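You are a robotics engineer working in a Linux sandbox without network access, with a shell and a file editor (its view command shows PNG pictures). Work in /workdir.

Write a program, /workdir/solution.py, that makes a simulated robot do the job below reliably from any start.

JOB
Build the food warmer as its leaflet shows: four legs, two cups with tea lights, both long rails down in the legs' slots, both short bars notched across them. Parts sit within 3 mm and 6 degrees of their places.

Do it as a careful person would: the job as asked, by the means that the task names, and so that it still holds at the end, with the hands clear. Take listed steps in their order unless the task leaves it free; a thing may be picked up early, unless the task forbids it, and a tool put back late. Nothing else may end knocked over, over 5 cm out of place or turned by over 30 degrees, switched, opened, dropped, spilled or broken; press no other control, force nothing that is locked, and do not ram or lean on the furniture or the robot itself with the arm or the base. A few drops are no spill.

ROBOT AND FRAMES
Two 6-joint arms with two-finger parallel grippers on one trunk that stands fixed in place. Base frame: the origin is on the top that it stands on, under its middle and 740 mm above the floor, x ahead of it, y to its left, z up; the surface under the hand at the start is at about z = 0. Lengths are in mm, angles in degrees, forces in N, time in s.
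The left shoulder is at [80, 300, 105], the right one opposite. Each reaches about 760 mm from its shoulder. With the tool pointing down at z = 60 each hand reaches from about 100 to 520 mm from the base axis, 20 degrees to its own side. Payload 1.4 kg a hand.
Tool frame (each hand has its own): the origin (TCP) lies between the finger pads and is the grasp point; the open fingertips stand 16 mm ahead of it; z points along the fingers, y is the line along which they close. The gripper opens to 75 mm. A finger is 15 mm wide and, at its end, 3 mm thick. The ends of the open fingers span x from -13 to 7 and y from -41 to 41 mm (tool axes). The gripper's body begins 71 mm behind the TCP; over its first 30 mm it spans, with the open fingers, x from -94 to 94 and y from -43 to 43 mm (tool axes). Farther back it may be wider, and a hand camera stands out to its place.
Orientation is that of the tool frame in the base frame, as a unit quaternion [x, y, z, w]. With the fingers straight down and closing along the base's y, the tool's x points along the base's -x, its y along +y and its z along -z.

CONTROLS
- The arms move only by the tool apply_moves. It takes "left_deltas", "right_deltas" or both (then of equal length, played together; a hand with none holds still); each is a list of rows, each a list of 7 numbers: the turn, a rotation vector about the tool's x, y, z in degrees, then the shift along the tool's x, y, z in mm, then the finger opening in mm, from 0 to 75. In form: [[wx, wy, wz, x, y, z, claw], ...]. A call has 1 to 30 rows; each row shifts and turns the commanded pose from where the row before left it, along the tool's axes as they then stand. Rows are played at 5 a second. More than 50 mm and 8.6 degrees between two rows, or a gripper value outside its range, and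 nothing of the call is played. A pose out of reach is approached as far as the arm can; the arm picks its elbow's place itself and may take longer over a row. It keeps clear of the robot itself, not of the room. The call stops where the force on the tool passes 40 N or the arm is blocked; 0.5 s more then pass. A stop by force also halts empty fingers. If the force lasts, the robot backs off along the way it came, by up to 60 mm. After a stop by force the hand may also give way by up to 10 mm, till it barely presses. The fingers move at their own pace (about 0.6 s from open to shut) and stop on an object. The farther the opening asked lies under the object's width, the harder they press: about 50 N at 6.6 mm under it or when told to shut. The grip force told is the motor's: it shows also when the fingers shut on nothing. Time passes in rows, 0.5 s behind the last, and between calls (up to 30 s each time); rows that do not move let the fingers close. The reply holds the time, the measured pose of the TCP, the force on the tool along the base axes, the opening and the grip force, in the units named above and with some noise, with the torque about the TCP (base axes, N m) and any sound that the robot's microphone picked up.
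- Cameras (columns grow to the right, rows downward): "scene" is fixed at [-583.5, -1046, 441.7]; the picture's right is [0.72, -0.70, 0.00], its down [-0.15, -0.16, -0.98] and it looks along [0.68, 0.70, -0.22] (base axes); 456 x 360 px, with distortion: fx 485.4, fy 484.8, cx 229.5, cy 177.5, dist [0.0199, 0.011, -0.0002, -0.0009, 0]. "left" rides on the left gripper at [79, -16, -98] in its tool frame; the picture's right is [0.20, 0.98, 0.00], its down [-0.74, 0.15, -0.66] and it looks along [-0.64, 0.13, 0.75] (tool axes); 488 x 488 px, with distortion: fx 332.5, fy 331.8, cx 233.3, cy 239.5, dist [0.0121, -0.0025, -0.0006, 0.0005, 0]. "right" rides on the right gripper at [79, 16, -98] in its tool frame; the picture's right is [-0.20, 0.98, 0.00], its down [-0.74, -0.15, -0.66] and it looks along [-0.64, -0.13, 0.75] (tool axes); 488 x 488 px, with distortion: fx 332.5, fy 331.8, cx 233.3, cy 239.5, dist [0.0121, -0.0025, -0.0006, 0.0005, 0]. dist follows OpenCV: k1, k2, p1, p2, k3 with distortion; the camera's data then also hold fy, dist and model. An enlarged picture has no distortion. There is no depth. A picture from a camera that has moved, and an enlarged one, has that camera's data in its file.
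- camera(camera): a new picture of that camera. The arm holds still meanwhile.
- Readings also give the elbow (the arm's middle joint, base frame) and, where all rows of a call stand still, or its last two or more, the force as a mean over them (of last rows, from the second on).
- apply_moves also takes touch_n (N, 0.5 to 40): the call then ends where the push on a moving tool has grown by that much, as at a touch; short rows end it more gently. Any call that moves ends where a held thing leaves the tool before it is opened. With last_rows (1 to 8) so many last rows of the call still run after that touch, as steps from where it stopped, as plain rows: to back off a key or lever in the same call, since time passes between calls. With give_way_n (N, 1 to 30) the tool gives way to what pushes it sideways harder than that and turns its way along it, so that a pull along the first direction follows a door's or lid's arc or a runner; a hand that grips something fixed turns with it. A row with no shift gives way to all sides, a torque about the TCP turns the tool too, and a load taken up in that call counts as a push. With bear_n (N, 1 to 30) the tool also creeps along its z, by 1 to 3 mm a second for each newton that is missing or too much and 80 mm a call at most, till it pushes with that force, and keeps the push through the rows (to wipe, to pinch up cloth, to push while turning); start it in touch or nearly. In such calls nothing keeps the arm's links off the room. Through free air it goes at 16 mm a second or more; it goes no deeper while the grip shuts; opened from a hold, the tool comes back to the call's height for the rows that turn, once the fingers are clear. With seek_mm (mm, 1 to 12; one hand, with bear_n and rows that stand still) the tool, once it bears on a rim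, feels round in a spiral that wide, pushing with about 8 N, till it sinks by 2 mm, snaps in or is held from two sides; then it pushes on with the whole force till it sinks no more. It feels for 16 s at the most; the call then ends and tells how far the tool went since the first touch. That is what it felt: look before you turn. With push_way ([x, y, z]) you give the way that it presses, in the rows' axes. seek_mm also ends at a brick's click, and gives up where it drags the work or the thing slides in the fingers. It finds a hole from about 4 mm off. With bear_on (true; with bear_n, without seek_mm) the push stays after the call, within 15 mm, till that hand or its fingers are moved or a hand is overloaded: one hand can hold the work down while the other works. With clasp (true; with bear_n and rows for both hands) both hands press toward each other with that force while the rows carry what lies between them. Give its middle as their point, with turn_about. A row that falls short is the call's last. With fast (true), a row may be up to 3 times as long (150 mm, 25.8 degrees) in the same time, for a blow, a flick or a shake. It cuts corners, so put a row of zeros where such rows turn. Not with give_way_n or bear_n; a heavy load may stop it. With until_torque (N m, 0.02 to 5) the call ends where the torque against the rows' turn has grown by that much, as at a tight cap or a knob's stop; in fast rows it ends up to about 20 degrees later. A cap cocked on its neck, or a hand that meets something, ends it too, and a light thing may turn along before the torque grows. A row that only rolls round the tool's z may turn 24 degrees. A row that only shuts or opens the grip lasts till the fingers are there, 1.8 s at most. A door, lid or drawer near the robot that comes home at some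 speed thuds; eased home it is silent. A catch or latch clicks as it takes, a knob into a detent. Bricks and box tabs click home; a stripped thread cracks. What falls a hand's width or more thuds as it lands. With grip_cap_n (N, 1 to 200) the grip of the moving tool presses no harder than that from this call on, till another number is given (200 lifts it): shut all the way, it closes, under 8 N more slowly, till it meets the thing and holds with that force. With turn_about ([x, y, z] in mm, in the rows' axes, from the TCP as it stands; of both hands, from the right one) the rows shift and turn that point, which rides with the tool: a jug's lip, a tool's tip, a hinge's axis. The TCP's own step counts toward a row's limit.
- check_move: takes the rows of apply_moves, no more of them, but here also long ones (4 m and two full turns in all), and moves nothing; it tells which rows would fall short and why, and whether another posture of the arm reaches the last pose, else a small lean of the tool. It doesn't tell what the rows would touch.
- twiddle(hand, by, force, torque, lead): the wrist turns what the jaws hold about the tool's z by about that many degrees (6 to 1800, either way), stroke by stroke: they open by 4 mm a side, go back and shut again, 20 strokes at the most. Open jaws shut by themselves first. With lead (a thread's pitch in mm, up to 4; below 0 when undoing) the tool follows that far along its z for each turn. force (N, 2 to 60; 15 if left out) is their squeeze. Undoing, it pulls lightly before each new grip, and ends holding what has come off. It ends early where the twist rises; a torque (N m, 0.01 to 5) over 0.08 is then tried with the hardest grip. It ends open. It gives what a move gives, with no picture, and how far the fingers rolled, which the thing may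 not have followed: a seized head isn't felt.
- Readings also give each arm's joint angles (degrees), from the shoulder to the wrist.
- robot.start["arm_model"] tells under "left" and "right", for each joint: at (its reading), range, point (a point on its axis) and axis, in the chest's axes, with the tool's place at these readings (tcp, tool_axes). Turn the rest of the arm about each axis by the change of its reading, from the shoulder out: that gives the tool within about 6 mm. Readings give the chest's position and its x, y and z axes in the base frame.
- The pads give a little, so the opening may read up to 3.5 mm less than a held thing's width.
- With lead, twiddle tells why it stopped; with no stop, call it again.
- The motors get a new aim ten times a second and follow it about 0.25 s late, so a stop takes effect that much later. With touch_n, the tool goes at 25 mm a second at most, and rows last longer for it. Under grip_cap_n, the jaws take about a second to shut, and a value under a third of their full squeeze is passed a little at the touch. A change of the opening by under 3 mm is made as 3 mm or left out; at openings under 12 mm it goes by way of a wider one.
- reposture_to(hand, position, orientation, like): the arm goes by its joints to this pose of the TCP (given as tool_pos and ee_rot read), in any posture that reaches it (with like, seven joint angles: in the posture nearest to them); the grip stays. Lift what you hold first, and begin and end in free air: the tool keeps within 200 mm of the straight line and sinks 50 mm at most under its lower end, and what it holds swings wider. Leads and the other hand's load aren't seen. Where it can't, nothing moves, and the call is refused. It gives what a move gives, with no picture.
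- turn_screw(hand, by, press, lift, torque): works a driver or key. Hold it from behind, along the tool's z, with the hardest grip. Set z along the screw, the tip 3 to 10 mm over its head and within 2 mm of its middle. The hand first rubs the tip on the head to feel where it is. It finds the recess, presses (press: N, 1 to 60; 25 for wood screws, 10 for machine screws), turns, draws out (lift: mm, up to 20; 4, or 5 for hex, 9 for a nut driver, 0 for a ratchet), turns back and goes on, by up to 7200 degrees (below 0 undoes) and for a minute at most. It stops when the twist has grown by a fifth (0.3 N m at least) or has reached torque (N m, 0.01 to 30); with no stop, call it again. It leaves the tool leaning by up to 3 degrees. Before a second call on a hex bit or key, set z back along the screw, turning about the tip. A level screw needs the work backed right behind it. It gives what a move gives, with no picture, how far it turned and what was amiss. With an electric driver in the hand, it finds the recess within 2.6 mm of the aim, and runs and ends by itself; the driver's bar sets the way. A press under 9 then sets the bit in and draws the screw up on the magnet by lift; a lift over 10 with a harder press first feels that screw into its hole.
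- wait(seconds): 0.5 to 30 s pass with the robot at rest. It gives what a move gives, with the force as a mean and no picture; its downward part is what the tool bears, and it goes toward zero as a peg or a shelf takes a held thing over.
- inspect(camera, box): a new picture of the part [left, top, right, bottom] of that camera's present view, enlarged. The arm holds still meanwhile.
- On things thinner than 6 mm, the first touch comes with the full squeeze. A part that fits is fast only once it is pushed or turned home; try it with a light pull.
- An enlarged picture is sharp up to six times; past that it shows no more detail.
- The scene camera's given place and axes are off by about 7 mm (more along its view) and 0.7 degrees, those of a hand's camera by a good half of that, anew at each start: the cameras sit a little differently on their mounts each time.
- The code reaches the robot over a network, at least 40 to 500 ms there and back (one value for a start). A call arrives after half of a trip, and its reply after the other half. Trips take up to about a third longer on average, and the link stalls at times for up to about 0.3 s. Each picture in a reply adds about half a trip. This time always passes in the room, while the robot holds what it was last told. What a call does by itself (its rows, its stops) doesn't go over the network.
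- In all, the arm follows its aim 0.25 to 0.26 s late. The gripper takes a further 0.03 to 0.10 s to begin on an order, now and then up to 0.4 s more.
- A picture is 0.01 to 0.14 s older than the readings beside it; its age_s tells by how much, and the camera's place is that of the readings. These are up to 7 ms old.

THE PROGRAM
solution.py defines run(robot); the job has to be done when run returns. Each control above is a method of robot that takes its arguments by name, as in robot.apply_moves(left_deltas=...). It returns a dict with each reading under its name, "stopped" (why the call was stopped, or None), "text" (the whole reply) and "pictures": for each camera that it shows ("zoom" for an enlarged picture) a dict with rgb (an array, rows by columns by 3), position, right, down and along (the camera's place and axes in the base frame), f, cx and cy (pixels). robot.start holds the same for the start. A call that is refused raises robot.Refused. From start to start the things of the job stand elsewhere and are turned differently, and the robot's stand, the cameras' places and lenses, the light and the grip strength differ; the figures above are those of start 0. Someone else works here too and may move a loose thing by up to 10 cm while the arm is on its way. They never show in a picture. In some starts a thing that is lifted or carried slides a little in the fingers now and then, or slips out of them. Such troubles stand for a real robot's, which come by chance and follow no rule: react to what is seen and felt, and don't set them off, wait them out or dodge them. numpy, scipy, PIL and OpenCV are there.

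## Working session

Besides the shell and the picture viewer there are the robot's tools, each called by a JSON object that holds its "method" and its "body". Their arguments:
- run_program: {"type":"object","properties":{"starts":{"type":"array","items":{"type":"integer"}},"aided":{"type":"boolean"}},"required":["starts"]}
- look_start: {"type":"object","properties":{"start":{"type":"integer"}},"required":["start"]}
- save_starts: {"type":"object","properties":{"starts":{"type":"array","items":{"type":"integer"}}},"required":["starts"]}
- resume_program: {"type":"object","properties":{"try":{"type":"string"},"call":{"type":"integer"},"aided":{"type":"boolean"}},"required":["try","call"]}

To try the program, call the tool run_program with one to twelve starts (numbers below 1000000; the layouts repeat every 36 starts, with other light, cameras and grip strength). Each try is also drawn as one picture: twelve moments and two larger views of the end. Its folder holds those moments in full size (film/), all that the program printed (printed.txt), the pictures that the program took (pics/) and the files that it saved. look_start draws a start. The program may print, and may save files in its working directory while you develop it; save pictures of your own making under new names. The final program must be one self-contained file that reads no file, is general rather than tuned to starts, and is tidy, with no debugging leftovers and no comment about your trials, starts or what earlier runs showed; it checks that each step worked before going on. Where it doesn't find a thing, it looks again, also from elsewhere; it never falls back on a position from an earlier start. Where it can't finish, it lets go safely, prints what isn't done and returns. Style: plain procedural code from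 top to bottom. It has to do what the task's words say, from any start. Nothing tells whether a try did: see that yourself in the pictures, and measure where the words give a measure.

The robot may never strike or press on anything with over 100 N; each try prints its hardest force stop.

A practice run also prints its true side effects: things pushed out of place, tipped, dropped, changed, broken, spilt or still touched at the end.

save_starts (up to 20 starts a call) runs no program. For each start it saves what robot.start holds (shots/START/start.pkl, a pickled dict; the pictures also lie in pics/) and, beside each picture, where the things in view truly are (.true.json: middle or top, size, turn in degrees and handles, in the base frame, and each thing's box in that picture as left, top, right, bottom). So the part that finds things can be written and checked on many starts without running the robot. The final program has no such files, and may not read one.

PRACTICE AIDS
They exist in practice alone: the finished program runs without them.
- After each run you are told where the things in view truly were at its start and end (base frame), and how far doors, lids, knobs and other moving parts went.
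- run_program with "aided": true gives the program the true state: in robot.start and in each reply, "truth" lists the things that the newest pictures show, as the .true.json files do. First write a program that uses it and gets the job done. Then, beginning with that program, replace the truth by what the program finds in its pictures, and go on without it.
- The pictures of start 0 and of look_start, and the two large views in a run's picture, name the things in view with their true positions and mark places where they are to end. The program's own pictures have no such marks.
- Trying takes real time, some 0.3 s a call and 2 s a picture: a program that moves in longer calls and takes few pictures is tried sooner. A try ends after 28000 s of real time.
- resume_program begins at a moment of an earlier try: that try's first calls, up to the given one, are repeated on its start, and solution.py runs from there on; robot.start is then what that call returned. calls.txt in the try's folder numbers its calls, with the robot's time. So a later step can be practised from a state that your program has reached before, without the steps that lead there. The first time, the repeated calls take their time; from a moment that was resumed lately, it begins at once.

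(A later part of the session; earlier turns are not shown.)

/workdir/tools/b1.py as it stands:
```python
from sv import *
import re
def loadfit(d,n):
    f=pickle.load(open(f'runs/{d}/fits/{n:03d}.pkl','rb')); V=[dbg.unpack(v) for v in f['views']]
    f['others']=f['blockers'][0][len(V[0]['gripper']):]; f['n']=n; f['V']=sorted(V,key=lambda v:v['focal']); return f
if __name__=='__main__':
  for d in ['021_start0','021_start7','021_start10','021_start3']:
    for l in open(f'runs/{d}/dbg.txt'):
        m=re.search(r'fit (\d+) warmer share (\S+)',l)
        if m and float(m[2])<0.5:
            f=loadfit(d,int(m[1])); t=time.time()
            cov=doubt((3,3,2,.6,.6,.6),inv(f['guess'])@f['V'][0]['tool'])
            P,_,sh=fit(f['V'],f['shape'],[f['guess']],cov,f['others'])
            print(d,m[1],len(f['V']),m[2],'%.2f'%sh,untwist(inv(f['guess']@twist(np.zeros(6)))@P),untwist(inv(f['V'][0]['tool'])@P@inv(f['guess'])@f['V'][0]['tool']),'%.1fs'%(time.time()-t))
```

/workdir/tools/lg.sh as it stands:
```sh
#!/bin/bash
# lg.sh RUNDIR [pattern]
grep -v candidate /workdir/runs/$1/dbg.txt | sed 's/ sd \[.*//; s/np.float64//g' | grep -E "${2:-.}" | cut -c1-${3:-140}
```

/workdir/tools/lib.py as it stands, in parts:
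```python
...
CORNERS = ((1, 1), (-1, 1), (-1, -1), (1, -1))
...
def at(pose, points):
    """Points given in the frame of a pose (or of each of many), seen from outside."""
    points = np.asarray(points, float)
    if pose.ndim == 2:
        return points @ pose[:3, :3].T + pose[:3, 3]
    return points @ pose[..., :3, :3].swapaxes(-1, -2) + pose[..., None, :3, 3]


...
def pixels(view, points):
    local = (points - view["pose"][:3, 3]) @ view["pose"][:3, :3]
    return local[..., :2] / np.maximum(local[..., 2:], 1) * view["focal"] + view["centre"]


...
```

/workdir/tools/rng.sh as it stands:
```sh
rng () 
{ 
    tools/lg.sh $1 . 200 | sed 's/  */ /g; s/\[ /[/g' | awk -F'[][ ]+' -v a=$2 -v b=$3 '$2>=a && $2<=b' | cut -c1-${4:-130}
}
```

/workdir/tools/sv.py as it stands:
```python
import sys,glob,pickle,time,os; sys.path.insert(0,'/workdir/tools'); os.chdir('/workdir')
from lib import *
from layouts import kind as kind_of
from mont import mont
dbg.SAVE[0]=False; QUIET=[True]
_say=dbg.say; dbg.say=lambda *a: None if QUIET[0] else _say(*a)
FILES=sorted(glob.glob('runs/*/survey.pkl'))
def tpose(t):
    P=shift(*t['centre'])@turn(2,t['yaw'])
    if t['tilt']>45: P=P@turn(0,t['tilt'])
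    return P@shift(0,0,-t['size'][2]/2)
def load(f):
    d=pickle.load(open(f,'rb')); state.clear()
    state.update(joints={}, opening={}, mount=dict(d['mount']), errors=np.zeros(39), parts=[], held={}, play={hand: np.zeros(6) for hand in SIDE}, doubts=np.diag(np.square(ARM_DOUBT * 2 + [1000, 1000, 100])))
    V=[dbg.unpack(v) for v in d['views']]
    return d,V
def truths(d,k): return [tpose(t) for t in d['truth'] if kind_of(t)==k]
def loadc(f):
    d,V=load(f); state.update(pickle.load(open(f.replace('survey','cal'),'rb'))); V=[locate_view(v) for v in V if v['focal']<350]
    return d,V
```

View /workdir/pics/m.png

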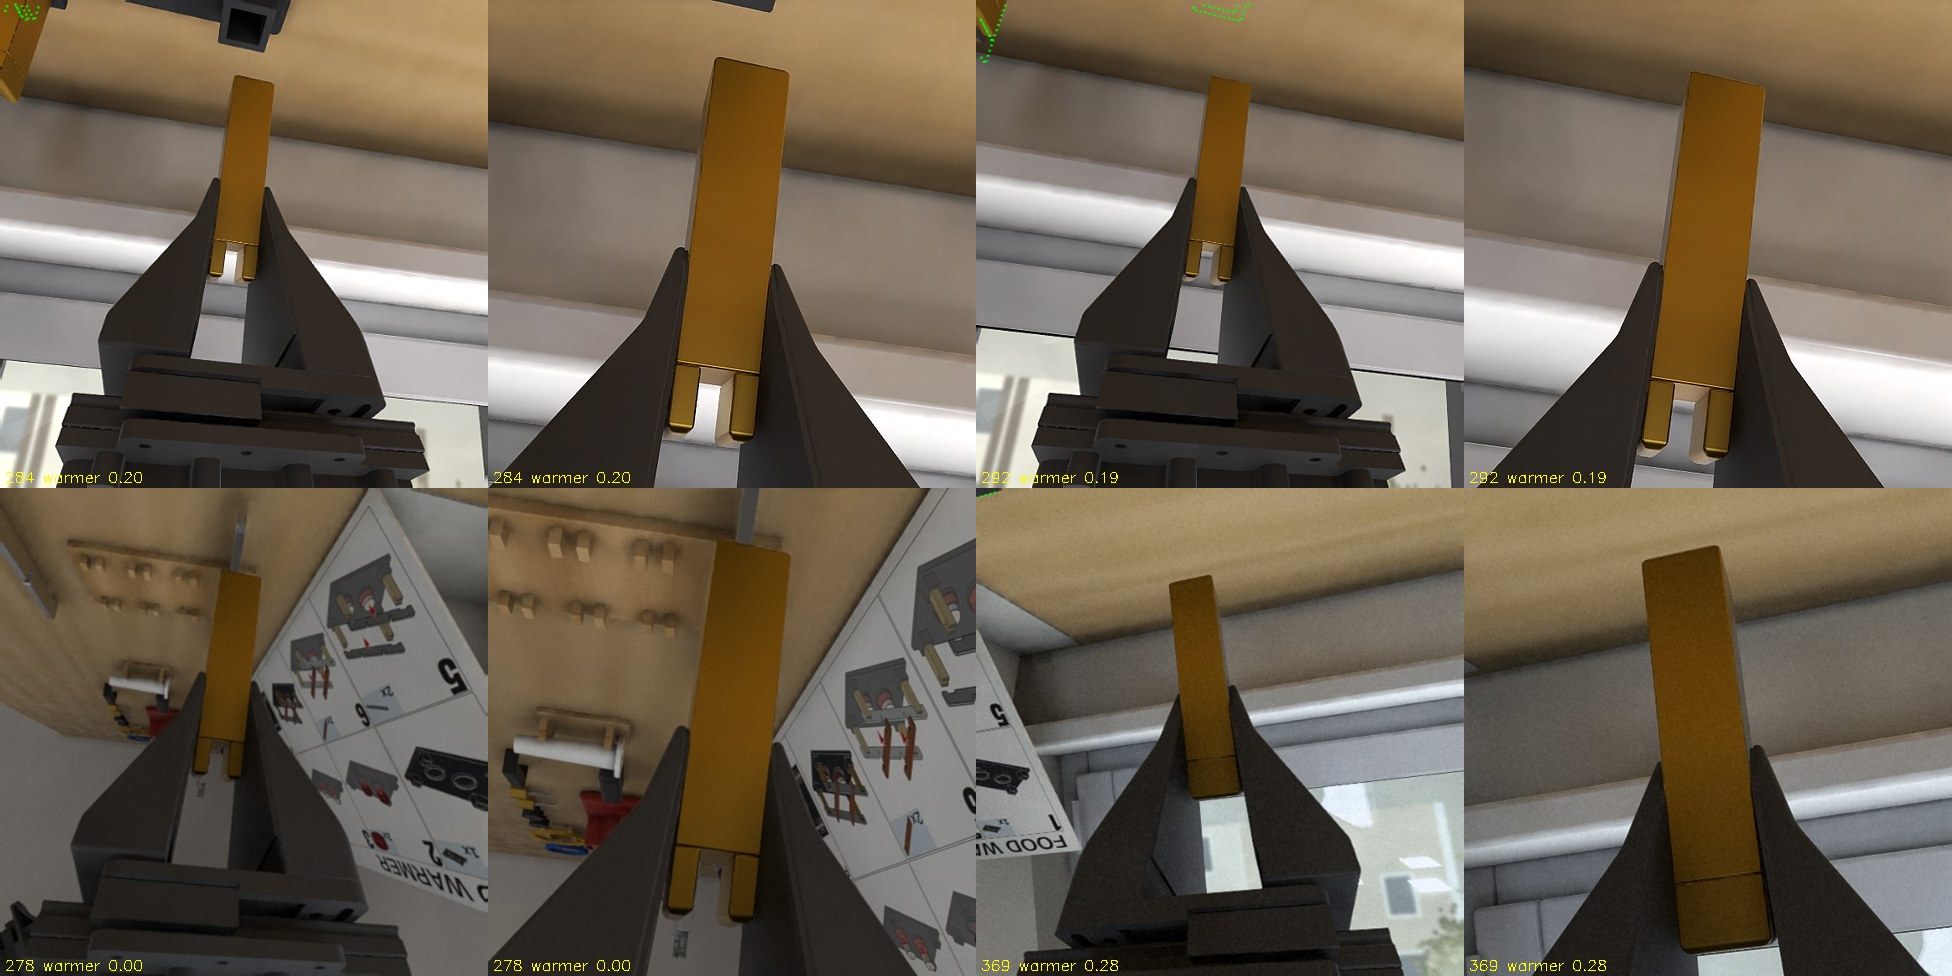

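```bash
cd /workdir; cat src/g_plan.py; diff src_024/g_plan.py src/g_plan.py | grep -c .
```

```text
# ---------------------------------------------------------------- planning

# The leaflet's order, with each part's place on the base.
PLACES = ([("cup", shift(x, 0, 13)) for x in (40, -40)] + [("light", shift(x, 0, 18)) for x in (40, -40)]
          + [("leg", shift(x, y, 13)) for x, y in np.multiply(CORNERS, (90, 56))]
          + [("rail", shift(0, y, 82.5)) for y in (56, -56)] + [("bar", shift(x, 0, 82.5) @ turn(2, 90)) for x in (42, -42)])
PLACES_OF = {kind: [place for place, (other, _) in enumerate(PLACES) if other == kind] for kind, _ in PLACES}
# How far above its place a part meets each rim that it has to pass, and at what height it is let go.
GATES = dict(cup=(6.1,), light=(15,), leg=(22,), rail=(14, 4), bar=(24, 11.6))
LET_GO = dict(cup=0, light=3, leg=0, rail=0, bar=0)
# The points of a part at which another kind of part carries it.
BEARINGS = {("light", "cup"): [(0, 0, 0)], ("rail", "leg"): [(90, 0, 8), (-90, 0, 8)], ("bar", "rail"): [(56, 0, 12), (-56, 0, 12)]}
PAD, SPARE, SPOTS = np.array([-2, 0, 9]), 20, (-62, -24, -12, 0, 12, 24, 62)
SYMMETRY = {kind: turn(2, np.arange(0, 360, 15)) if SIZE[kind][3] else HALF_TURN for kind in GATES}
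TRUNK = [block(np.eye(4), 0, 0, 60, 48), block(turn(1, -14), 0, 0, 700, 30)]
TRUNK += [block(shift(60, 300 * side, 0), 0, 0, 150, 55) for side in (1, -1)]


def grasp(frame, tilt):
    """The tool's pose with its pads at a frame, closing along the frame's y and tilted about it from straight down."""
    return frame @ turn(1, -tilt) @ TOOL_DOWN @ shift(*-PAD)


def tip_grasp(frame, tilt):
    """The same, but with the lowest corner of the fingertips level with the frame."""
    tool = grasp(np.eye(4), tilt)
    return frame @ shift(0, 0, -at(tool, [(7, 0, 16), (-13, 0, 16), (-35, 0, -12)])[:, 2].min()) @ tool


def upright_grasps(kind):
    """The ways to hold a part from above: the tool's pose in its frame, and what speaks against it."""
    found = []
    if kind in ("cup", "light"):
        for tilt in range(-21, 50, 7):
            found.append((tip_grasp(shift(0, 0, 8 if kind == "cup" else 14), tilt), abs(tilt - 12) / 30))
    if kind == "leg":
        for z, yaw, tilt in itertools.product((56, 68), (0, 90), range(-20, 70, 8)):
            found.append((grasp(shift(0, 0, z) @ turn(2, yaw), tilt), abs(tilt - 14) / 30 + (z > 60) + max(tilt - 35, 0) / 6))
    if kind in ("rail", "bar"):
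        for x, tilt in itertools.product(SPOTS, range(-35, 60, 7)):
            end_unseen = tilt < (SIZE[kind][0] + x - 50) / 2
            found.append((tip_grasp(shift(x, 0, 14), tilt), abs(tilt - 20) / 30 + abs(x + 18) / 30 + 2 * (abs(x) > 30) + 2 * end_unseen))
    return [np.array(column) for column in zip(*found)]


GRASPS = {kind: upright_grasps(kind) for kind in GATES}


def extent(kind, direction):
    """How thick a part is along a direction of its own frame."""
    half_x, half_y, height, radius = SIZE[kind]
    return np.abs(direction) @ (2 * half_x, 2 * half_y, height) + 2 * radius * norm(direction[:2])


def makeshift_grasps(kind, pose):
    """The ways to pick up a part that has fallen over."""
    up, is_round = pose[2, :3], SIZE[kind][3] > 0
    upturned = is_round and up[2] < -0.7
    along = np.eye(3)[0 if upturned or kind in ("rail", "bar") else 2]
    up = unit(up - along * (up @ along))
    if upturned or not is_round:
        up = np.sign(up) * np.eye(3)[np.abs(up).argmax()]
    level = shift(0, 0, SIZE[kind][2] / 2)
    level[:3, :3] = np.c_[along, np.cross(up, along), up]
    depth = min(extent(kind, up) / 2, 8)
    spots = [0] if is_round else [x for x in SPOTS if abs(x) < extent(kind, along) / 2 - 9]
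    found = [(tip_grasp(level @ spin @ shift(x, 0, -share * depth), tilt), abs(tilt - 7) / 30 + abs(x) / 25 + 4 * (1 - share))
             for spin, x, share, tilt in itertools.product(SYMMETRY[kind] if upturned else HALF_TURN, spots, (1, 0.3), range(-49, 50, 7))]
    return [np.array(column) for column in zip(*found)]


def rested(kind, pose):
    """A measured pose with two likely errors taken out: a small roll about the part's length, and a part sunk into the table."""
    axis, centre = 2 if kind == "leg" else 0, shift(0, 0, SIZE[kind][2] / 2)
    if not SIZE[kind][3] and abs(pose[2, axis]) < 0.75:
        roll = (np.degrees(np.arctan2(pose[2, (axis + 2) % 3], pose[2, (axis + 1) % 3])) + 45) % 90 - 45
        pose = pose @ centre @ turn(axis, roll * (abs(roll) < 10)) @ inv(centre)
    return shift(0, 0, max(-lowest(kind, pose), 0)) @ pose


def spare_for(pose):
    """How much wider than a part the fingers open. One that lies may have little room around it, and cannot topple."""
    return SPARE if tilt_of(pose) < 40 else 12


def obstacles(hand, apart_from=None):
    """All that an arm has to keep clear of."""
    base, other = base_pose(), OTHER[hand]
    resting = angles(other) if other in state["held"] else parked(other)
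    blocks = TRUNK + [block(shift(740, 0, 0), 50, 900, 900)]
    blocks += [block(shift(*point - (0, 0, 45)), 0, 0, 90, 55) for point in arm_balls(other, resting)[0]]
    blocks += [block(true_pose(other, resting) @ shift(0, 0, -170), 95, 55, 186), part_block("base", base)]
    blocks += [block(base @ shift(x, y, 0), 14, 14, 35) for x, y in np.multiply(CORNERS, (90, 56))]
    blocks += [part_block(part["kind"], pose_of(part)) for part in state["parts"]
               if part is not apart_from and part is not state["held"].get(hand)]
    return blocks + state["racks"] + state["fixtures"]


def loose(kind):
    return [part for part in of_kind(kind) if "place" not in part]


def pose_of(part):
    for hand, held in state["held"].items():
        if part is held:
            return true_pose(hand) @ part["in_hand"]
    return base_pose() @ part["on_base"] if "place" in part else part["pose"]


def posture_costs(hand, tools, lift, slack=0):
    """The joint angles for poses of the tool, and what speaks against them: joints near their ends (also after a lift),
    a long reach, and likeness to what has been tried in vain."""
    joints = readings_for(hand, tools)
    room = np.minimum(joint_room(joints), joint_room(readings_for(hand, lift @ tools))) + slack
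    costs = np.where(room > 1, (5 / room.clip(1)) ** 2 + (joints[:, 4] / 50) ** 2 + (joints[:, 5] / 110) ** 2, np.inf)
    reach = norm(tools[:, :2, 3] - (60, 300 * SIDE[hand]), axis=1)
    costs += (-35 - joints[:, 2]).clip(0) / 6 + ((reach - 520).clip(0) / 25) ** 2
    return joints, costs + sum(3 / (1 + (norm(joints - tried, axis=1) / 20) ** 2) for arm, tried in state["tried"] if arm == hand)


def reach_costs(hand, poses, grasps, opening, blocks, slack=0):
    """What speaks against each grasp of a part, and which of these poses of it suits that grasp best."""
    joints, costs = posture_costs(hand, (poses[:, None] @ grasps).reshape(-1, 4, 4), shift(0, 0, 30), slack)
    good = costs < np.inf
    if good.any():
        gaps, lows = clearance(hand, joints[good], hand_balls(hand, opening), blocks)
        body = lows[:, :BODY_BALLS].min(1)
        gaps = np.minimum(gaps, np.minimum(body - 6, lows.min(1) + 5)) + 1.5 * slack
        costs[good] += (30 - clearance(hand, joints[good], hand_balls(hand, opening), TRUNK)[0]).clip(0) / 5
        costs[good] += np.where(gaps > 2, 20 / gaps.clip(1) + (40 - body).clip(0) / 8, np.inf)
    costs = costs.reshape(len(poses), -1)
    return costs.min(0), poses[costs.argmin(0)]


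def seat_of(place):
    """A place's pose on the base, moved along with the parts that carry it."""
    kind, seat = PLACES[place]
    spots, moves = [], []
    for part in on_warmer():
        nominal = PLACES[part["place"]][1]
        for spot in at(seat, BEARINGS.get((kind, part["kind"]), np.zeros((0, 3)))):
            if distance(spot, part_block(part["kind"], nominal)) < 5:
                spots.append(spot)
                moves.append(at(part["on_base"] @ inv(nominal), spot) - spot)
    if not spots:
        return seat
    moves = np.array(moves) @ seat[:3, :3]
    spread = at(inv(seat), spots)[:, 0]
    return seat @ shift(*moves.mean(0)[:2], 0) @ turn(2, np.degrees(spread @ moves[:, 1] / (spread @ spread + 1)))


def place_costs(hand, part, place, grasps, slack=0):
    kind = part["kind"]
    poses = shift(0, 0, 1.6 * LET_GO[kind]) @ base_pose() @ seat_of(place) @ SYMMETRY[kind]
    costs, poses = reach_costs(hand, poses, grasps, extent(kind, grasps[0, :3, 1]) + 10, obstacles(hand, part), slack)
    return np.where(np.abs(grasps[:, 2, 1]) < 0.3, costs, np.inf), shift(0, 0, -1.6 * LET_GO[kind]) @ poses


def ball_gaps(first, first_sizes, second, second_sizes):
    """How near two sets of balls come to each other, for each of many positions."""
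    return (norm(first[..., None, :] - second[..., None, :, :], axis=-1) - first_sizes[:, None] - second_sizes).min((-1, -2))


def hand_over_plan(giver, part, in_hand, wishes):
    """The cost of passing a part to the other hand in the air, the giver's joint angles and the taker's grasp.
    The wishes tell what speaks against each upright grasp for the taker."""
    kind, taker, random = part["kind"], OTHER[giver], state["random"]
    grasps = (SYMMETRY[kind][:, None] @ GRASPS[kind][0]).reshape(-1, 4, 4)
    own, other = hand_balls(giver, extent(kind, in_hand[1, :3]) + 6), hand_balls(taker, extent(kind, grasps[0, :3, 1]) + SPARE)
    gaps = np.min([ball_gaps(at(in_hand @ shift(0, 0, up) @ grasps, other[:, :3]), other[:, 3], own[:, :3], own[:, 3])
                   for up in (0, 25)], 0)
    costs = np.where(gaps > 3, np.tile(wishes, len(SYMMETRY[kind])) + 30 / gaps.clip(1), np.inf)
    chosen = np.argsort(costs)[:40]
    poses = shift(*random.uniform((200, -90, 150), (430, 90, 320), (2000, 3)).T)
    poses[:, :3, :3] = Rotation.from_quat(random.normal(size=(2000, 4))).as_matrix()
    poses = poses[poses[:, 2, 2] > -0.2]
    giving, giver_costs = posture_costs(giver, poses @ inv(in_hand), np.eye(4))
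    poses, giving, giver_costs = (values[giver_costs < 8] for values in (poses, giving, giver_costs))
    lifts = np.repeat(shift(*60 * poses[:, :3, 2].T), len(chosen), 0)
    taking, totals = posture_costs(taker, (poses[:, None] @ grasps[chosen]).reshape(-1, 4, 4), lifts)
    totals += (giver_costs[:, None] + costs[chosen]).ravel()
    fixed = [part_block(thing["kind"], pose_of(thing)) for thing in state["parts"] if thing is not part] + state["fixtures"]
    for index in np.argsort(totals)[:min(60, (totals < np.inf).sum())]:
        arms = [(giver, giving[index // len(chosen)], own), (taker, taking[index], other)]
        links_apart = ball_gaps(*arm_balls(*arms[0][:2]), *arm_balls(*arms[1][:2]))
        clear = [clearance(hand, joints[None], balls, fixed) for hand, joints, balls in arms]
        if links_apart > 60 and all(gaps[0] > 30 and lows.min() > 70 for gaps, lows in clear):
            return totals[index], arms[0][1], grasps[chosen[index % len(chosen)]]
    return np.inf, None, None


def taker_wishes(hand, part, places):
    grasps, drawbacks = GRASPS[part["kind"]]
    return drawbacks + np.min([place_costs(hand, part, place, grasps)[0] for place in places], 0).clip(max=30)


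def cost_of(plan):
    return plan[0]


def choose_job(places):
    """The part, hand, pose of the part and grasp that suit the most awkward of these places best, and that place.
    Where no hand can well bring a part there by itself, the job may be to pass it to the other hand."""
    kind = PLACES[places[0]][0]
    jobs, detours = {place: [] for place in places}, []
    in_the_way = [part for part in loose(kind) if distance(middle(kind, part["pose"]), block(base_pose(), 112, 80, 150)) < 5]
    for part, hand in itertools.product(in_the_way or loose(kind), SIDE):
        part["pose"] = rested(kind, part["pose"])
        upright = tilt_of(part["pose"]) < 40
        grasps, drawbacks = GRASPS[kind] if upright else makeshift_grasps(kind, part["pose"])
        costs, poses = reach_costs(hand, part["pose"] @ (SYMMETRY[kind] if upright else np.eye(4)[None]), grasps,
                                   extent(kind, grasps[0, :3, 1]) + spare_for(part["pose"]), obstacles(hand, part))
        costs += drawbacks
        detours += [(costs[i], part, hand, poses[i], grasps[i]) for i in np.argsort(costs)[:40]]
        for place in places:
            total = costs + place_costs(hand, part, place, grasps)[0]
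            best = total.argmin()
            jobs[place] += [(total[best], part, hand, poses[best], grasps[best], place)] * int(total[best] < np.inf)
    job, planned = max((min(found, key=cost_of) for found in jobs.values() if found), key=cost_of, default=(np.inf,)), 0
    dbg.say("jobs", kind, [(min(f, key=cost_of)[2], p, round(min(f, key=cost_of)[0], 1)) for p, f in jobs.items() if f])  #DBG
    for cost, part, hand, pose, tool in sorted(detours, key=cost_of):
        if cost + 13 < job[0] and planned < 12:
            cost += 6 + hand_over_plan(hand, part, inv(tool), taker_wishes(OTHER[hand], part, places))[0]
            job, planned = min(job, (cost, part, hand, pose, tool, OTHER[hand]), key=cost_of), planned + (cost < np.inf)
    if len(job) > 1 and job[5] in SIDE: dbg.say("detours", kind, [(job[2], round(job[0], 1))])  #DBG
    return job[1:]


def drag_plans(hand, part):
    """Ways to drag a part to where it can be gripped: the cost, hand, part, the tool's pose on the part, and the shift."""
    kind, pose, blocks = part["kind"], part["pose"], obstacles(hand, part)
    balls, ends = part_balls(kind, pose), np.concatenate([rim(length, 0, 16) for length in (35, 65, 100)])
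    swept = balls[:, :3] + ends[:, None, None] * np.linspace(0, 1, 9)[:, None, None]
    gaps = np.min([distance(swept, other) - balls[:, 3] for other in blocks], 0).min(-1)
    centre = middle(kind, pose)[:2]
    top = shift(*centre, balls[norm(balls[:, :2] - centre, axis=1) < 18, 2:].sum(1).max())
    presses = np.array([tip_grasp(top @ turn(2, yaw), tilt) for yaw in range(0, 360, 30) for tilt in range(-14, 43, 14)])
    grasps, plans = GRASPS[kind][0] if tilt_of(pose) < 40 else makeshift_grasps(kind, pose)[0], []
    for end in ends[gaps.min(1) > min(gaps[0, 0], 3) - 3]:
        way = shift(*end)
        costs = sum(reach_costs(hand, moved[None], presses, 0, blocks)[0] for moved in (np.eye(4), way))
        grip = min(reach_costs(either, (way @ pose)[None], grasps, extent(kind, grasps[0, :3, 1]) + 30,
                               obstacles(either, part))[0].min() for either in SIDE)
        if costs.min() + grip < np.inf:
            plans.append((costs.min() + grip + norm(end) / 20, hand, part, inv(pose) @ presses[costs.argmin()], way))
    return plans
72
```

```bash
cd /workdir; cat src/d_arm.py src/h_move.py
```

```text
# ---------------------------------------------------------------- readings and calibration

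BACKLASH = np.array([0.16, 0.03, 0.03, 0.07, 0.1, 0.1])
DRAG, SAG = np.array([0.5, 1.4, 1.1, 1.2, 1.05, 0.75]), np.array([0, -0.3, -0.25, 0, 0, 0])
LOAD_SAG = {kind: np.array([0, -1, -1, -1, 0, 0]) * sag for kind, sag in dict(cup=0, light=0, leg=0.45, rail=0.65, bar=0.45).items()}
ARM_DOUBT = [4, 4, 2, 0.6, 0.6, 0.01] + [1.5] * 6 + [0.7] * 3 + [0.2] * 3


def track(hand, pose):
    """Keeps the joint angles for a reading of the tool's pose, and the play that their change has taken up."""
    joints = inverse(hand, pose)
    play_left = state["play"][hand] - joints + state["joints"].get(hand, joints)
    state["joints"][hand], state["play"][hand] = joints, play_left.clip(-BACKLASH, BACKLASH)


def angles(hand):
    """The joint readings, corrected for the play that has been taken up."""
    return state["joints"][hand] + state["play"][hand]


def note(reply):
    """Keeps the readings of a reply."""
    for hand in SIDE:
        pose = shift(*reply[hand + "_tool_pos"])
        pose[:3, :3] = Rotation.from_quat(reply[hand + "_ee_rot"]).as_matrix()
        track(hand, pose)
        state["opening"][hand] = reply[hand + "_opening"]
    dbg.noted(reply)  #DBG
    return reply


def camera_pose(picture):
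    pose = shift(*picture["position"])
    pose[:3, :3] = Rotation.from_matrix(np.c_[picture["right"], picture["down"], picture["along"]]).as_matrix()
    return pose


def arm_errors(hand, errors=None):
    """How an arm's foot, joints and tool lie off their readings, out of the vector of all that is calibrated."""
    errors = state["errors"] if errors is None else errors
    foot, offsets, tool = np.split(errors[:18] if hand == "left" else errors[18:36], 3)
    origin = shift(60, 300 * SIDE[hand], 0)
    return origin @ twist(foot) @ inv(origin), offsets, twist(tool)


def true_pose(hand, joints=None, errors=None):
    """Where the tool truly is at these readings, or now."""
    foot, offsets, tool = arm_errors(hand, errors)
    return foot @ forward(hand, (angles(hand) if joints is None else joints) + offsets) @ tool


def readings_for(hand, pose):
    """What the joints read when the tool truly is at this pose."""
    foot, offsets, tool = arm_errors(hand)
    return inverse(hand, inv(foot) @ pose @ inv(tool)) - offsets


def base_pose(errors=None):
    x, y, yaw = (state["errors"] if errors is None else errors)[36:]
    return shift(x, y, 0) @ turn(2, yaw)


def begin(robot):
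    state.clear()
    state.update(robot=robot, random=np.random.default_rng(0), parts=[], fixtures=[], racks=[], held={}, last_seen={},
                 given_up=[], tried=[], adrift=set(), joints={}, opening={}, errors=np.zeros(39), doubts=np.diag(np.square(ARM_DOUBT * 2 + [0] * 3)))
    for name, value in dict(play=np.zeros(6), sag=SAG, drag=DRAG, claw=75.0).items():
        state[name] = dict.fromkeys(SIDE, value)
    note(robot.start)
    mounts = {hand: inv(true_pose(hand)) @ camera_pose(robot.start["pictures"][hand]) for hand in SIDE}
    state.update(aim=dict(state["joints"]), mount=dict(mounts), given_mount=mounts)


def photo(hand):
    return make_view(state["robot"].camera(camera=hand)["pictures"][hand], hand)


def close_up(view, points, margin=12):
    """An enlarged picture of the part of a view that holds these points."""
    size = view["rgb"].shape[0]
    uv = pixels(view, np.asarray(points, float)).clip(0, size)
    half = np.clip(np.ptp(uv, axis=0).max() / 2 + margin, size / 10, size / 2 - 1)
    middle = ((uv.min(0) + uv.max(0)) / 2).clip(half + 0.5, size - half - 0.5)
    reply = state["robot"].inspect(camera=view["hand"], box=np.r_[middle - half, middle + half].round(1).tolist())
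    return make_view(reply["pictures"]["zoom"], view["hand"])


def calibrate_mount(hand, views):
    """Finds where a hand's camera sits from how it sees the fingers against the brightest backgrounds."""
    views = sorted(views, key=lambda view: -np.percentile(view["rgb"][150:300], 35))[:5]
    tool, mount = views[0]["tool"], state["mount"][hand]
    views = [dict(view, pose=tool @ mount, gripper=[]) for view in views]
    seen, _, share = fit(views, finger_shape(views[0]["opening"]), [tool], doubt((3.5, 3.5, 3.5, 0.3, 0.3, 0.3), mount))
    if share > 0.4:
        state["mount"][hand] = inv(seen) @ tool @ mount


def base_sighting(view, errors):
    return inv(true_pose(view["hand"], view["joints"], errors) @ state["mount"][view["hand"]]) @ base_pose(errors)


def sighting_model(view, errors):
    """Where the base should be in the camera's frame, and how that changes with each calibrated number."""
    expected = base_sighting(view, errors)
    changed = np.array([base_sighting(view, errors + 0.01 * row) for row in np.eye(39)])
    return expected, untwist(inv(expected) @ changed).T / 0.01


def play_doubt(view, pose):
    """What the play in the joints leaves open about a thing at this pose."""
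    return doubt((0.6, 0.6, 0.6, 0.2, 0.2, 0.2), inv(pose) @ view["tool"])


def base_doubt(view):
    slopes = sighting_model(view, state["errors"])[1]
    return slopes @ state["doubts"] @ slopes.T + play_doubt(view, base_pose())


def learn_from_base(view, seen, covariance):
    """One step of an iterated Kalman filter for the arm's errors and the base's place."""
    measured, noise = inv(view["pose"]) @ seen, 4 * covariance + play_doubt(view, seen)
    before = errors = state["errors"]
    for _ in range(3):
        expected, slopes = sighting_model(view, errors)
        gain = state["doubts"] @ slopes.T @ inv(slopes @ state["doubts"] @ slopes.T + noise)
        errors = before + gain @ (untwist(inv(expected) @ measured) + slopes @ (errors - before))
    state.update(errors=errors, doubts=state["doubts"] - gain @ slopes @ state["doubts"])


# ---------------------------------------------------------------- moving

JOINT_SETS = np.array(list(itertools.product((0, 1), repeat=6)))[1:]
SCATTER = np.array([0.12, 0.2, 0.28, 0.2, 0.13, 0.15])


def between(hand, start, end, stride):
    """Joint angles from start to end, in rows of at most that length."""
    poses = forward(hand, np.linspace(start, end, 11))
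    steps = untwist(inv(poses[:-1]) @ poses[1:])
    count = max(norm(steps[:, :3], axis=1).max() / stride, norm(steps[:, 3:], axis=1).max() / 8) * 10
    return list(np.linspace(start, end, int(count) + 2)[1:])


def play(hand, path, claw=None, rest=0, **options):
    """Leads an arm's aim through a list of joint angles and then rests for some rows."""
    claw = state["claw"][hand] = state["claw"][hand] if claw is None else float(np.clip(claw, 0, 75))
    aims = [state["aim"][hand]]
    for joints in path:
        aims += between(hand, aims[-1], np.clip(joints, LOWEST, HIGHEST), 40)
    aims += aims[-1:] * rest
    poses = forward(hand, np.array(aims))
    rows = [[*step[3:], *step[:3], claw] for step in untwist(inv(poses[:-1]) @ poses[1:]).tolist()]
    for first in range(0, len(rows), 30):
        state["aim"][hand] = aims[min(first + 30, len(rows))]
        reply = note(state["robot"].apply_moves(**{hand + "_deltas": rows[first:first + 30]}, **options))
        if reply["stopped"] or "out of reach" in reply["text"] or np.abs(state["aim"][hand] - state["joints"][hand]).max() > 15:
            state["aim"][hand], state["sag"][hand] = state["joints"][hand], SAG
            state["adrift"].add(hand)
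            raise RuntimeError(f"the {hand} arm did not get through: {reply['stopped'] or 'it fell short'}")


def sag_and_drag(hand, joints):
    """For each row of joint angles: how far the aim has to lie off to bear the weight, and how much more to overcome friction."""
    reach = np.mean([norm(frame[:, :2, 3] - (60, 300 * SIDE[hand]), axis=1) for frame in links(hand, joints)[:3]], 0)
    strain = 1 + np.outer(reach / 350 - 0.73, np.eye(6)[1])
    load = LOAD_SAG[state["held"][hand]["kind"]] if hand in state["held"] else 0
    return (state["sag"][hand] + load) * strain, state["drag"][hand] * strain


def lead(hand, path, free=True, rest=2, **options):
    """Takes the joints through these angles. The aim runs ahead of each moving joint by what its friction takes,
    and in free air that amount is learnt from where the joint comes to rest."""
    start, path = state["joints"][hand], np.r_[[angles(hand)], path]
    sag, drag = sag_and_drag(hand, path)
    moving, ways = np.ptp(path, axis=0) > 0.04, np.sign(np.diff(path, axis=0))
    resting = start + sag[0] + np.clip(state["aim"][hand] - start - sag[0], -0.6 * drag[0], 0.6 * drag[0])
    aims = np.r_[[start + sag[0] + 0.8 * ways[0] * drag[0]], path[1:] + sag[1:] + ways * (drag[1:] + BACKLASH)]
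    play(hand, np.where(moving, aims, resting), rest=rest, **options)
    dbg.led(hand, path, moving, ways[-1], free)  #DBG
    if free:
        stuck = np.abs(state["joints"][hand] - start) < 0.3 * np.abs(path[-1] - path[0])
        miss = (state["aim"][hand] - state["joints"][hand] - sag[-1] - ways[-1] * (drag[-1] - 0.2 * stuck)) * moving
        state["sag"][hand] = np.clip(state["sag"][hand] + 0.3 * miss.clip(-1, 1), SAG - 2, SAG + 2)
        state["drag"][hand] = np.clip(state["drag"][hand] + 0.1 * miss * ways[-1], 0.6 * DRAG, 1.5 * DRAG)


def glide(hand, target, stride=10, **options):
    """Moves the tool straight to a pose."""
    start = true_pose(hand)
    step = untwist(inv(start) @ target)
    path = readings_for(hand, start @ twist(np.linspace(0, 1, int(norm(step[:3]) / stride) + 2)[:, None] * step))
    lead(hand, path[1:], **options)


def slopes_of(hand, joints, carried):
    """How a frame that the tool carries moves in its own axes for one degree of each joint."""
    poses = true_pose(hand, joints + np.r_[np.zeros((1, 6)), 0.1 * np.eye(6)]) @ carried
    return untwist(inv(poses[0]) @ poses[1:]).T / 0.1


def settle(hand, goal, weights, tries=16):
    """Brings the joints so near to a goal that the weighted error is about one, unless something is in the way. Each joint
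    that moves adds some scatter, so each step takes the set of joints that promises most, or all where none promises much."""
    square, sag = weights.T @ weights, state["sag"][hand]
    for tried in range(tries):
        error = weights @ (goal - angles(hand))
        if norm(error) < 1 + 0.5 * tried / tries:
            break
        steps = np.array([np.linalg.solve(square * np.outer(used, used) + 0.02 * np.eye(6), used * (error @ weights))
                          for used in JOINT_SETS])
        costs = norm(error - steps @ weights.T, axis=1) ** 2 + (JOINT_SETS * SCATTER ** 2 + 0.02 * steps ** 2) @ np.diag(square)
        in_vain = costs.min() > max(0.75 * error @ error, 1.7) and tried < tries / 2
        lead(hand, [angles(hand) + steps[-1 if in_vain else costs.argmin()]])
        if np.abs(state["sag"][hand] - sag).max() > 1:
            state["sag"][hand] = sag
            dbg.say("BLOCKED", hand)  #DBG
            break
    dbg.say("settle", tried, weights @ (goal - angles(hand)))  #DBG


def load_balls(hand, opening):
    """Balls that fill a hand and what it holds."""
    balls = hand_balls(hand, opening)
    if hand in state["held"]:
        part = state["held"][hand]
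        balls = np.r_[balls, part_balls(part["kind"], part["in_hand"])]
    return balls


def travel(hand, goal, claw=None):
    """Takes an arm up, across and down to these joint angles, by the lowest way that is well clear of everything."""
    balls, blocks = load_balls(hand, max(state["opening"][hand], claw or 0)), obstacles(hand)
    ladders, heights = [raised(hand, joints, np.arange(0, 300, 15)) for joints in (angles(hand), goal)], []
    for ladder in ladders:
        gaps, lows = clearance(hand, ladder, balls, blocks)
        heights.append(lows.min(1)[np.minimum.accumulate(gaps) > min(gaps[0], 10) - 15])
    routes = []
    for fold, level in itertools.product((False, True), range(45, 260, 25)):
        up, down = (ladder[:np.argmax(height >= min(level, height.max())) + 1] for ladder, height in zip(ladders, heights))
        corners = [up[-1]] + [np.r_[end[-1][0], mirrored(hand, (0, *FOLDED))[1:]] for end in (up, down) if fold] + [down[-1]]
        gaps, lows = clearance(hand, np.concatenate([np.linspace(a, b, 16) for a, b in zip(corners, corners[1:])]), balls, blocks)
        routes.append((min(gaps.min(), lows.min(), 30), up[1:], corners[1:], down[-2::-1]))
        if routes[-1][0] == 30:
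            break
    gap, up, across, down = max(routes, key=lambda route: route[0])
    dbg.say("travel", hand, "gap", gap, len(up), len(across), len(down), goal)  #DBG
    if len(up):
        lead(hand, up, free=False, rest=0)
    lead(hand, across, free=False, claw=claw)
    if len(down):
        lead(hand, down)


def parked(hand):
    return mirrored(hand, (60, *STRETCHED))


def park(hand):
    if hand in state["adrift"] or np.abs(angles(hand) - parked(hand)).max() > 5:
        travel(hand, parked(hand))
        anchor(hand)


def anchor(hand):
    """Ties the aim of a parked arm to the robot's own, since rows only ever tell changes."""
    pose = forward(hand, parked(hand))
    state["adrift"].discard(hand)
    try:
        note(state["robot"].reposture_to(hand=hand, position=pose[:3, 3].tolist(),
                                         orientation=Rotation.from_matrix(pose[:3, :3]).as_quat().tolist()))
        state["aim"][hand], state["sag"][hand] = parked(hand), SAG
    except state["robot"].Refused:
        play(hand, [parked(hand)])


def viewpoints(hand, target, near, far, count, floor=40, across=None):
    """Up to so many different postures from which a hand's camera sees a point from about so far:
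    from above, or at a slant across a given direction."""
    tilt, lean, roll, reach = state["random"].uniform((-15, -45, -130, near), (60, 45, 130, far), (4000, 4)).T
    swing = np.degrees(np.arctan2(target[1] - 300 * SIDE[hand], target[0] - 60))
    turns = turn(2, swing) @ turn(1, -tilt) @ turn(0, lean) @ turn(2, roll) @ TOOL_DOWN
    sights = at(turns @ state["mount"][hand], reach[:, None, None] * unit(np.array([0, -0.35, 1])))[:, 0]
    joints = readings_for(hand, shift(*(target - sights).T) @ turns)
    rays = unit(sights - (turns @ state["mount"][hand])[:, :3, 3])
    slant = np.degrees(np.arccos(-rays[:, 2]))
    costs = (reach - near) / 100 + ((slant / 45) ** 2 if across is None else (slant / 15 - 3) ** 2 + 12 * (rays @ across) ** 2)
    good = (joint_room(joints) > 5) & (slant < 60)
    good &= np.cumsum(good) < 600
    if good.any():
        gaps, lows = clearance(hand, joints[good], load_balls(hand, 75), obstacles(hand))
        good[good] = (gaps > 35) & (lows.min(1) > floor)
    joints, costs, chosen = joints[good], costs[good], []
    while len(chosen) < min(count, len(joints)):
        apart = np.min([norm(joints - other, axis=1) for other in chosen] + [np.full(len(joints), 120)], axis=0)
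        chosen.append(joints[np.argmax(apart / 30 - costs)])
    return chosen
```

```bash
cd /workdir; cat > tools/t20.py <<'E'
from b1 import *
for d,n in (('026_start17',284),('026_start17',292),('026_start8',278)):
    f=loadfit(d,n); v=f['V'][0]
    S=[(x,y,35) for x,y in np.multiply(CORNERS,(90,56))]
    print(d,n,'tool',v['tool'][:3,3],'z',v['tool'][:3,2],'cam',v['pose'][:3,3]); print(pixels(v,at(f['guess'],S)),at(f['guess'],S), np.sqrt(np.diag(f['cov'])))
E
python tools/t20.py; source tools/rng.sh; rng 026_start17 270 400 170 | grep -v "hover\|settle" | cut -c1-170 | head -90
```

```text
026_start17 284 tool [559.79  97.98 179.53] z [ 0.61 -0.04 -0.79] cam [434.74  86.26 213.94]
[[   276.13    -50.66]
 [ 16821.07 -59159.89]
 [-19582.81 -65417.96]
 [    43.67   -118.13]] [[569.46  98.47  35.  ]
 [389.62 106.09  35.  ]
 [384.88  -5.81  35.  ]
 [564.72 -13.43  35.  ]] [1.09 1.09 0.72 0.21 0.21 0.3 ]
026_start17 292 tool [557.05 103.8  164.37] z [ 0.55 -0.01 -0.84] cam [435.06  89.19 207.52]
[[   248.19     -6.34]
 [  3265.6  -13865.65]
 [-23802.96 -63089.51]
 [    22.41    -61.21]] [[569.38  98.61  35.  ]
 [389.46 103.82  35.  ]
 [386.22  -8.13  35.  ]
 [566.14 -13.34  35.  ]] [1.36 1.39 0.72 0.21 0.21 0.37]
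026_start8 278 tool [412.79 -82.81 168.97] z [ 0.01 -0.6  -0.8 ] cam [400.64  40.43 201.45]
[[   254.22    -36.08]
 [ 13714.51 -56229.38]
 [-22832.84 -60877.37]
 [     6.27    -98.74]] [[415.1  -88.62  35.  ]
 [418.52  91.35  35.  ]
 [306.54  93.47  35.  ]
 [303.12 -86.5   35.  ]] [1.12 1.17 0.75 0.22 0.21 0.3 ]
[270 527s] fit 276 warmer share 0.74 off [-1.16 0.41 -0.05 0.04 0.15 0.16]
[270 528s] fit 277 leg share 0.65 off [0.21 -0.14 0.11 0.09 -0.3 -1.22]
[270 528s] fit 278 leg share 0.66 off [2. 1.33 1.42 0.82 -3.02 -0.84]
[270 528s] CHECK leg 0.65 [0.21 -0.14 0.11 0.09 -0.3 -1.22] free 0.66 [0.32 -0.15 0.24 0.1 -0.51 -1.19]
[270 528s] CK 270 placed 5 held []
[270 529s] jobs leg [('left', 4, (4.9)), ('left', 5, (2.3)), ('left', 6, (2.3))]
[270 529s] travel left gap 30 0 1 1 [-17.88 13.97 1.19 86.01 34.3 -101.93]
[273 533s] fit 279 leg share 0.49 off [-9.11 -1.12 4.01 -0.23 2.97 -0.96]
[274 535s] fit 280 leg share 0.55 off [-0.2 0.94 -0.63 0.46 1.81 -0.71]
[274 535s] sight 0.55 leg(386,303) e[15. -3. 2.] y1 t5
[276 537s] fit 281 leg share 0.58 off [2.54 -2.4 0.09 -0.78 -0.77 -0.04]
[277 538s] fit 282 leg share 0.56 off [4.31 0.86 2.1 0.75 -4.49 0.08]
[277 538s] sight 0.56 leg(388,305) e[17. -1. 4.] y1 t1
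[282 543s] gripped leg 17.70
[283 546s] CK 283 placed 5 held [('left', 'leg')]
[283 546s] travel left gap 30 5 1 7 [-24.44 45.5 -54.48 68.61 11.65 -16.75]
[288 554s] fit 283 leg share 0.81 off [-0.21 -0.58 -1.47 -0.17 -0.27 0.04]
[288 555s] fit 284 warmer share 0.20 off [0.23 -0.65 0.32 -0.08 -0.02 -0.02]
[288 555s] fit 285 warmer share 0.23 off [0.96 3. -0.67 0.24 -0.03 0.39]
[288 555s] TROUBLE the base is no longer where it was
[288 555s] CK 288 placed 5 held [('left', 'leg')]
[288 555s] travel left gap 30 0 1 0 [-46.41 24.08 -23.59 80.19 19.57 99.14]
[290 560s] travel left gap 30 0 1 0 [-10.54 11.06 -0.99 63.57 -29.24 -90.21]
[293 567s] travel left gap 30 0 1 0 [-58.02 -1.24 18.74 51.38 35.15 100.38]
[296 575s] travel left gap 30 0 1 0 [-8.5 7.67 -9.32 79.64 -28.69 -1.84]
[298 581s] fit 286 warmer share 0.63 off [-1.82 2.48 1.63 0.17 -0.04 -1.58]
[298 581s] CK 298 placed 5 held [('left', 'leg')]
[298 581s] travel left gap 30 0 1 0 [-24.35 46.84 -57.46 70.68 12.09 -17.3 ]
[301 585s] fit 287 leg share 0.82 off [0.51 -0.44 0.06 -0.05 -0.37 -0.11]
[301 586s] fit 288 warmer share 0.23 off [-0.04 -1.24 0.34 -0.09 -0. -0.13]
[301 586s] fit 289 warmer share 0.31 off [0.9 -2.08 0.15 -0.1 -0.08 -0.24]
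[301 586s] TROUBLE the base is no longer where it was
[301 586s] CK 301 placed 5 held [('left', 'leg')]
[301 586s] travel left gap 30 0 1 0 [-20.3 6.92 2.2 59.47 -15.55 -109.74]
[303 590s] travel left gap 30 0 1 0 [-54.76 23.05 -17.8 78.26 30.73 75.19]
[306 597s] travel left gap 30 0 1 0 [-22.74 12.17 -19.32 81.86 -13.53 -24.22]
[308 602s] travel left gap 30 0 1 0 [-52.35 -32.75 39.38 44.67 26.8 111.34]
[310 610s] fit 290 warmer share 0.60 off [0.09 -0.56 1.21 0.2 -0.03 1.59]
[310 610s] CK 310 placed 5 held [('left', 'leg')]
[310 610s] travel left gap 30 0 1 0 [-24.42 48.05 -59.86 72.22 11.97 -17.58]
[313 617s] fit 291 leg share 0.79 off [0.15 -0.37 0.07 0.03 -0.15 -0.07]
[313 617s] fit 292 warmer share 0.19 off [-0.88 -1.13 0.05 -0.03 0.02 -0.21]
[313 617s] fit 293 warmer share 0.33 off [-2.64 0.77 -1.07 0.21 0.12 -0.43]
[313 617s] TROUBLE the base is no longer where it was
[313 617s] CK 313 placed 5 held [('left', 'leg')]
[313 617s] travel left gap 30 0 1 0 [-15.88 20.34 -19.14 75.99 -21.81 -105.94]
[315 622s] travel left gap 30 0 1 0 [-50.35 10.32 -1.42 65.17 24.9 97.89]
[318 630s] travel left gap 30 0 1 0 [4.85 7.2 1.84 75.63 -45.01 -15.42]
[320 636s] travel left gap 30 0 1 0 [-19.43 21.39 -24.3 80.47 -17.96 -53.62]
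[322 639s] fit 294 warmer share 0.59 off [-0.84 0.17 0.92 0.13 -0.03 -1.6 ]
[322 640s] CK 322 placed 5 held [('left', 'leg')]
[322 640s] travel left gap 30 0 1 5 [-11.11 11.14 5.59 78.71 34.8 -91.87]
[328 652s] CK 328 placed 5 held []
[328 652s] jobs leg [('left', 4, (11.9)), ('left', 5, (3.3)), ('left', 6, (3.4))]
[328 652s] travel left gap 30 2 1 4 [-2.06 27.35 -17.75 87.5 -27.95 100.66]
[332 658s] fit 295 leg share 0.67 off [-1.5 0.71 2.52 -0.16 0.1 2.8 ]
[333 659s] fit 296 leg share 0.69 off [-0.88 0. 0.65 -0.2 0.2 0.05]
[333 659s] sight 0.69 leg(442,238) e[18. 6. 1.] y2 t0
[335 661s] fit 297 leg share 0.59 off [-0.12 -0.73 -0.19 -0.27 0.88 -1.83]
[336 662s] fit 298 leg share 0.60 off [1.1 0.35 0.72 0.2 -1.08 0.5 ]
[336 662s] sight 0.60 leg(441,237) e[17. 5. 2.] y1 t0
[340 667s] gripped leg 17.70
[341 669s] CK 341 placed 5 held [('left', 'leg')]
[341 669s] travel left gap 30 2 1 2 [-23.45 56.39 -65. 84.7 9.04 -18.03]
[346 678s] fit 299 leg share 0.76 off [0.21 0.07 -0.99 0.34 -0.43 -0.17]
[346 678s] fit 300 warmer share 0.57 off [3.72 0.5 -0.27 -0.57 -0.01 -1.32]
[358 695s] fit 301 leg share 0.82 off [0.27 -0.03 -0.09 0.23 0.04 -0. ]
[358 695s] fit 302 warmer share 0.71 off [-0.03 -1.16 0.47 -0.11 -0.26 0.31]
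[363 701s] fit 303 leg share 0.82 off [-0. -0.05 0.03 0.23 -0.03 -0.01]
[363 702s] fit 304 warmer share 0.73 off [-0.59 -0.47 0.27 -0.05 -0.18 0.19]
[368 708s] fit 305 leg share 0.81 off [-0.07 -0.04 -0.01 0.23 -0. -0.02]
[368 710s] fit 306 warmer share 0.71 off [-0.59 -0.62 0.27 -0. -0.15 0.26]
[369 711s] stroke [-0.04 0.53 20.32 -0.87 0.9 -0.03]
[370 713s] stroke [0.35 0.55 20.67 -0.79 0.93 -0.15]
[371 715s] down 0 [-2.29 0.91 2.61 0.48 0.65 0.05]
[372 716s] down 0 [-2.42 0.33 0.06 -0. 0.13 0.11]
[374 718s] fit 307 leg share 0.79 off [0.6 0.01 -0.06 0.24 -0.23 0.12]
[374 719s] fit 308 warmer share 0.60 off [0.6 0.21 -1.78 -0.09 0.08 0.3 ]
[374 719s] PASSED leg 22 height 2.64 [-2.08 -0.83 2.59 0.02 -0.4 0.16]
[380 727s] fit 309 warmer share 0.54 off [3.56 -0.72 -0.06 -0.23 -0.38 0.09]
[380 728s] fit 310 warmer share 0.54 off [3.65 -0.69 -0.16 -0.28 -0.44 0.06]
[380 728s] fit 311 leg share 0.61 off [0.82 -0.62 0.56 0.38 0.51 -0.9 ]
[380 729s] fit 312 leg share 0.76 off [2.42 -1.09 2.42 0.47 -0.25 -0.08]
[380 729s] CHECK leg 0.61 [0.82 -0.62 0.56 0.38 0.51 -0.9 ] free 0.76 [-2.73 -0.74 2.94 0.62 -0.22 0.28]
[380 729s] travel left gap 30 5 1 1 [-17.35 36.12 -34.7 71.8 -18.04 105.73]
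[385 737s] fit 313 warmer share 0.52 off [-2.23 0.3 -1.07 -0.47 -0.15 0.03]
[385 737s] fit 314 warmer share 0.54 off [-2.1 -0.28 -1.65 -0.63 -0.29 0.08]
[385 737s] fit 315 leg share 0.67 off [0.47 -1.33 0.31 0.52 0.04 0.16]
[385 738s] fit 316 leg share 0.73 off [-0.43 -0.57 -3.12 -0.12 0.63 -0.74]
[385 738s] CHECK leg 0.67 [0.47 -1.33 0.31 0.52 0.04 0.16] free 0.73 [0.57 0.43 91.12 127.72 -126.08 0.57]
```

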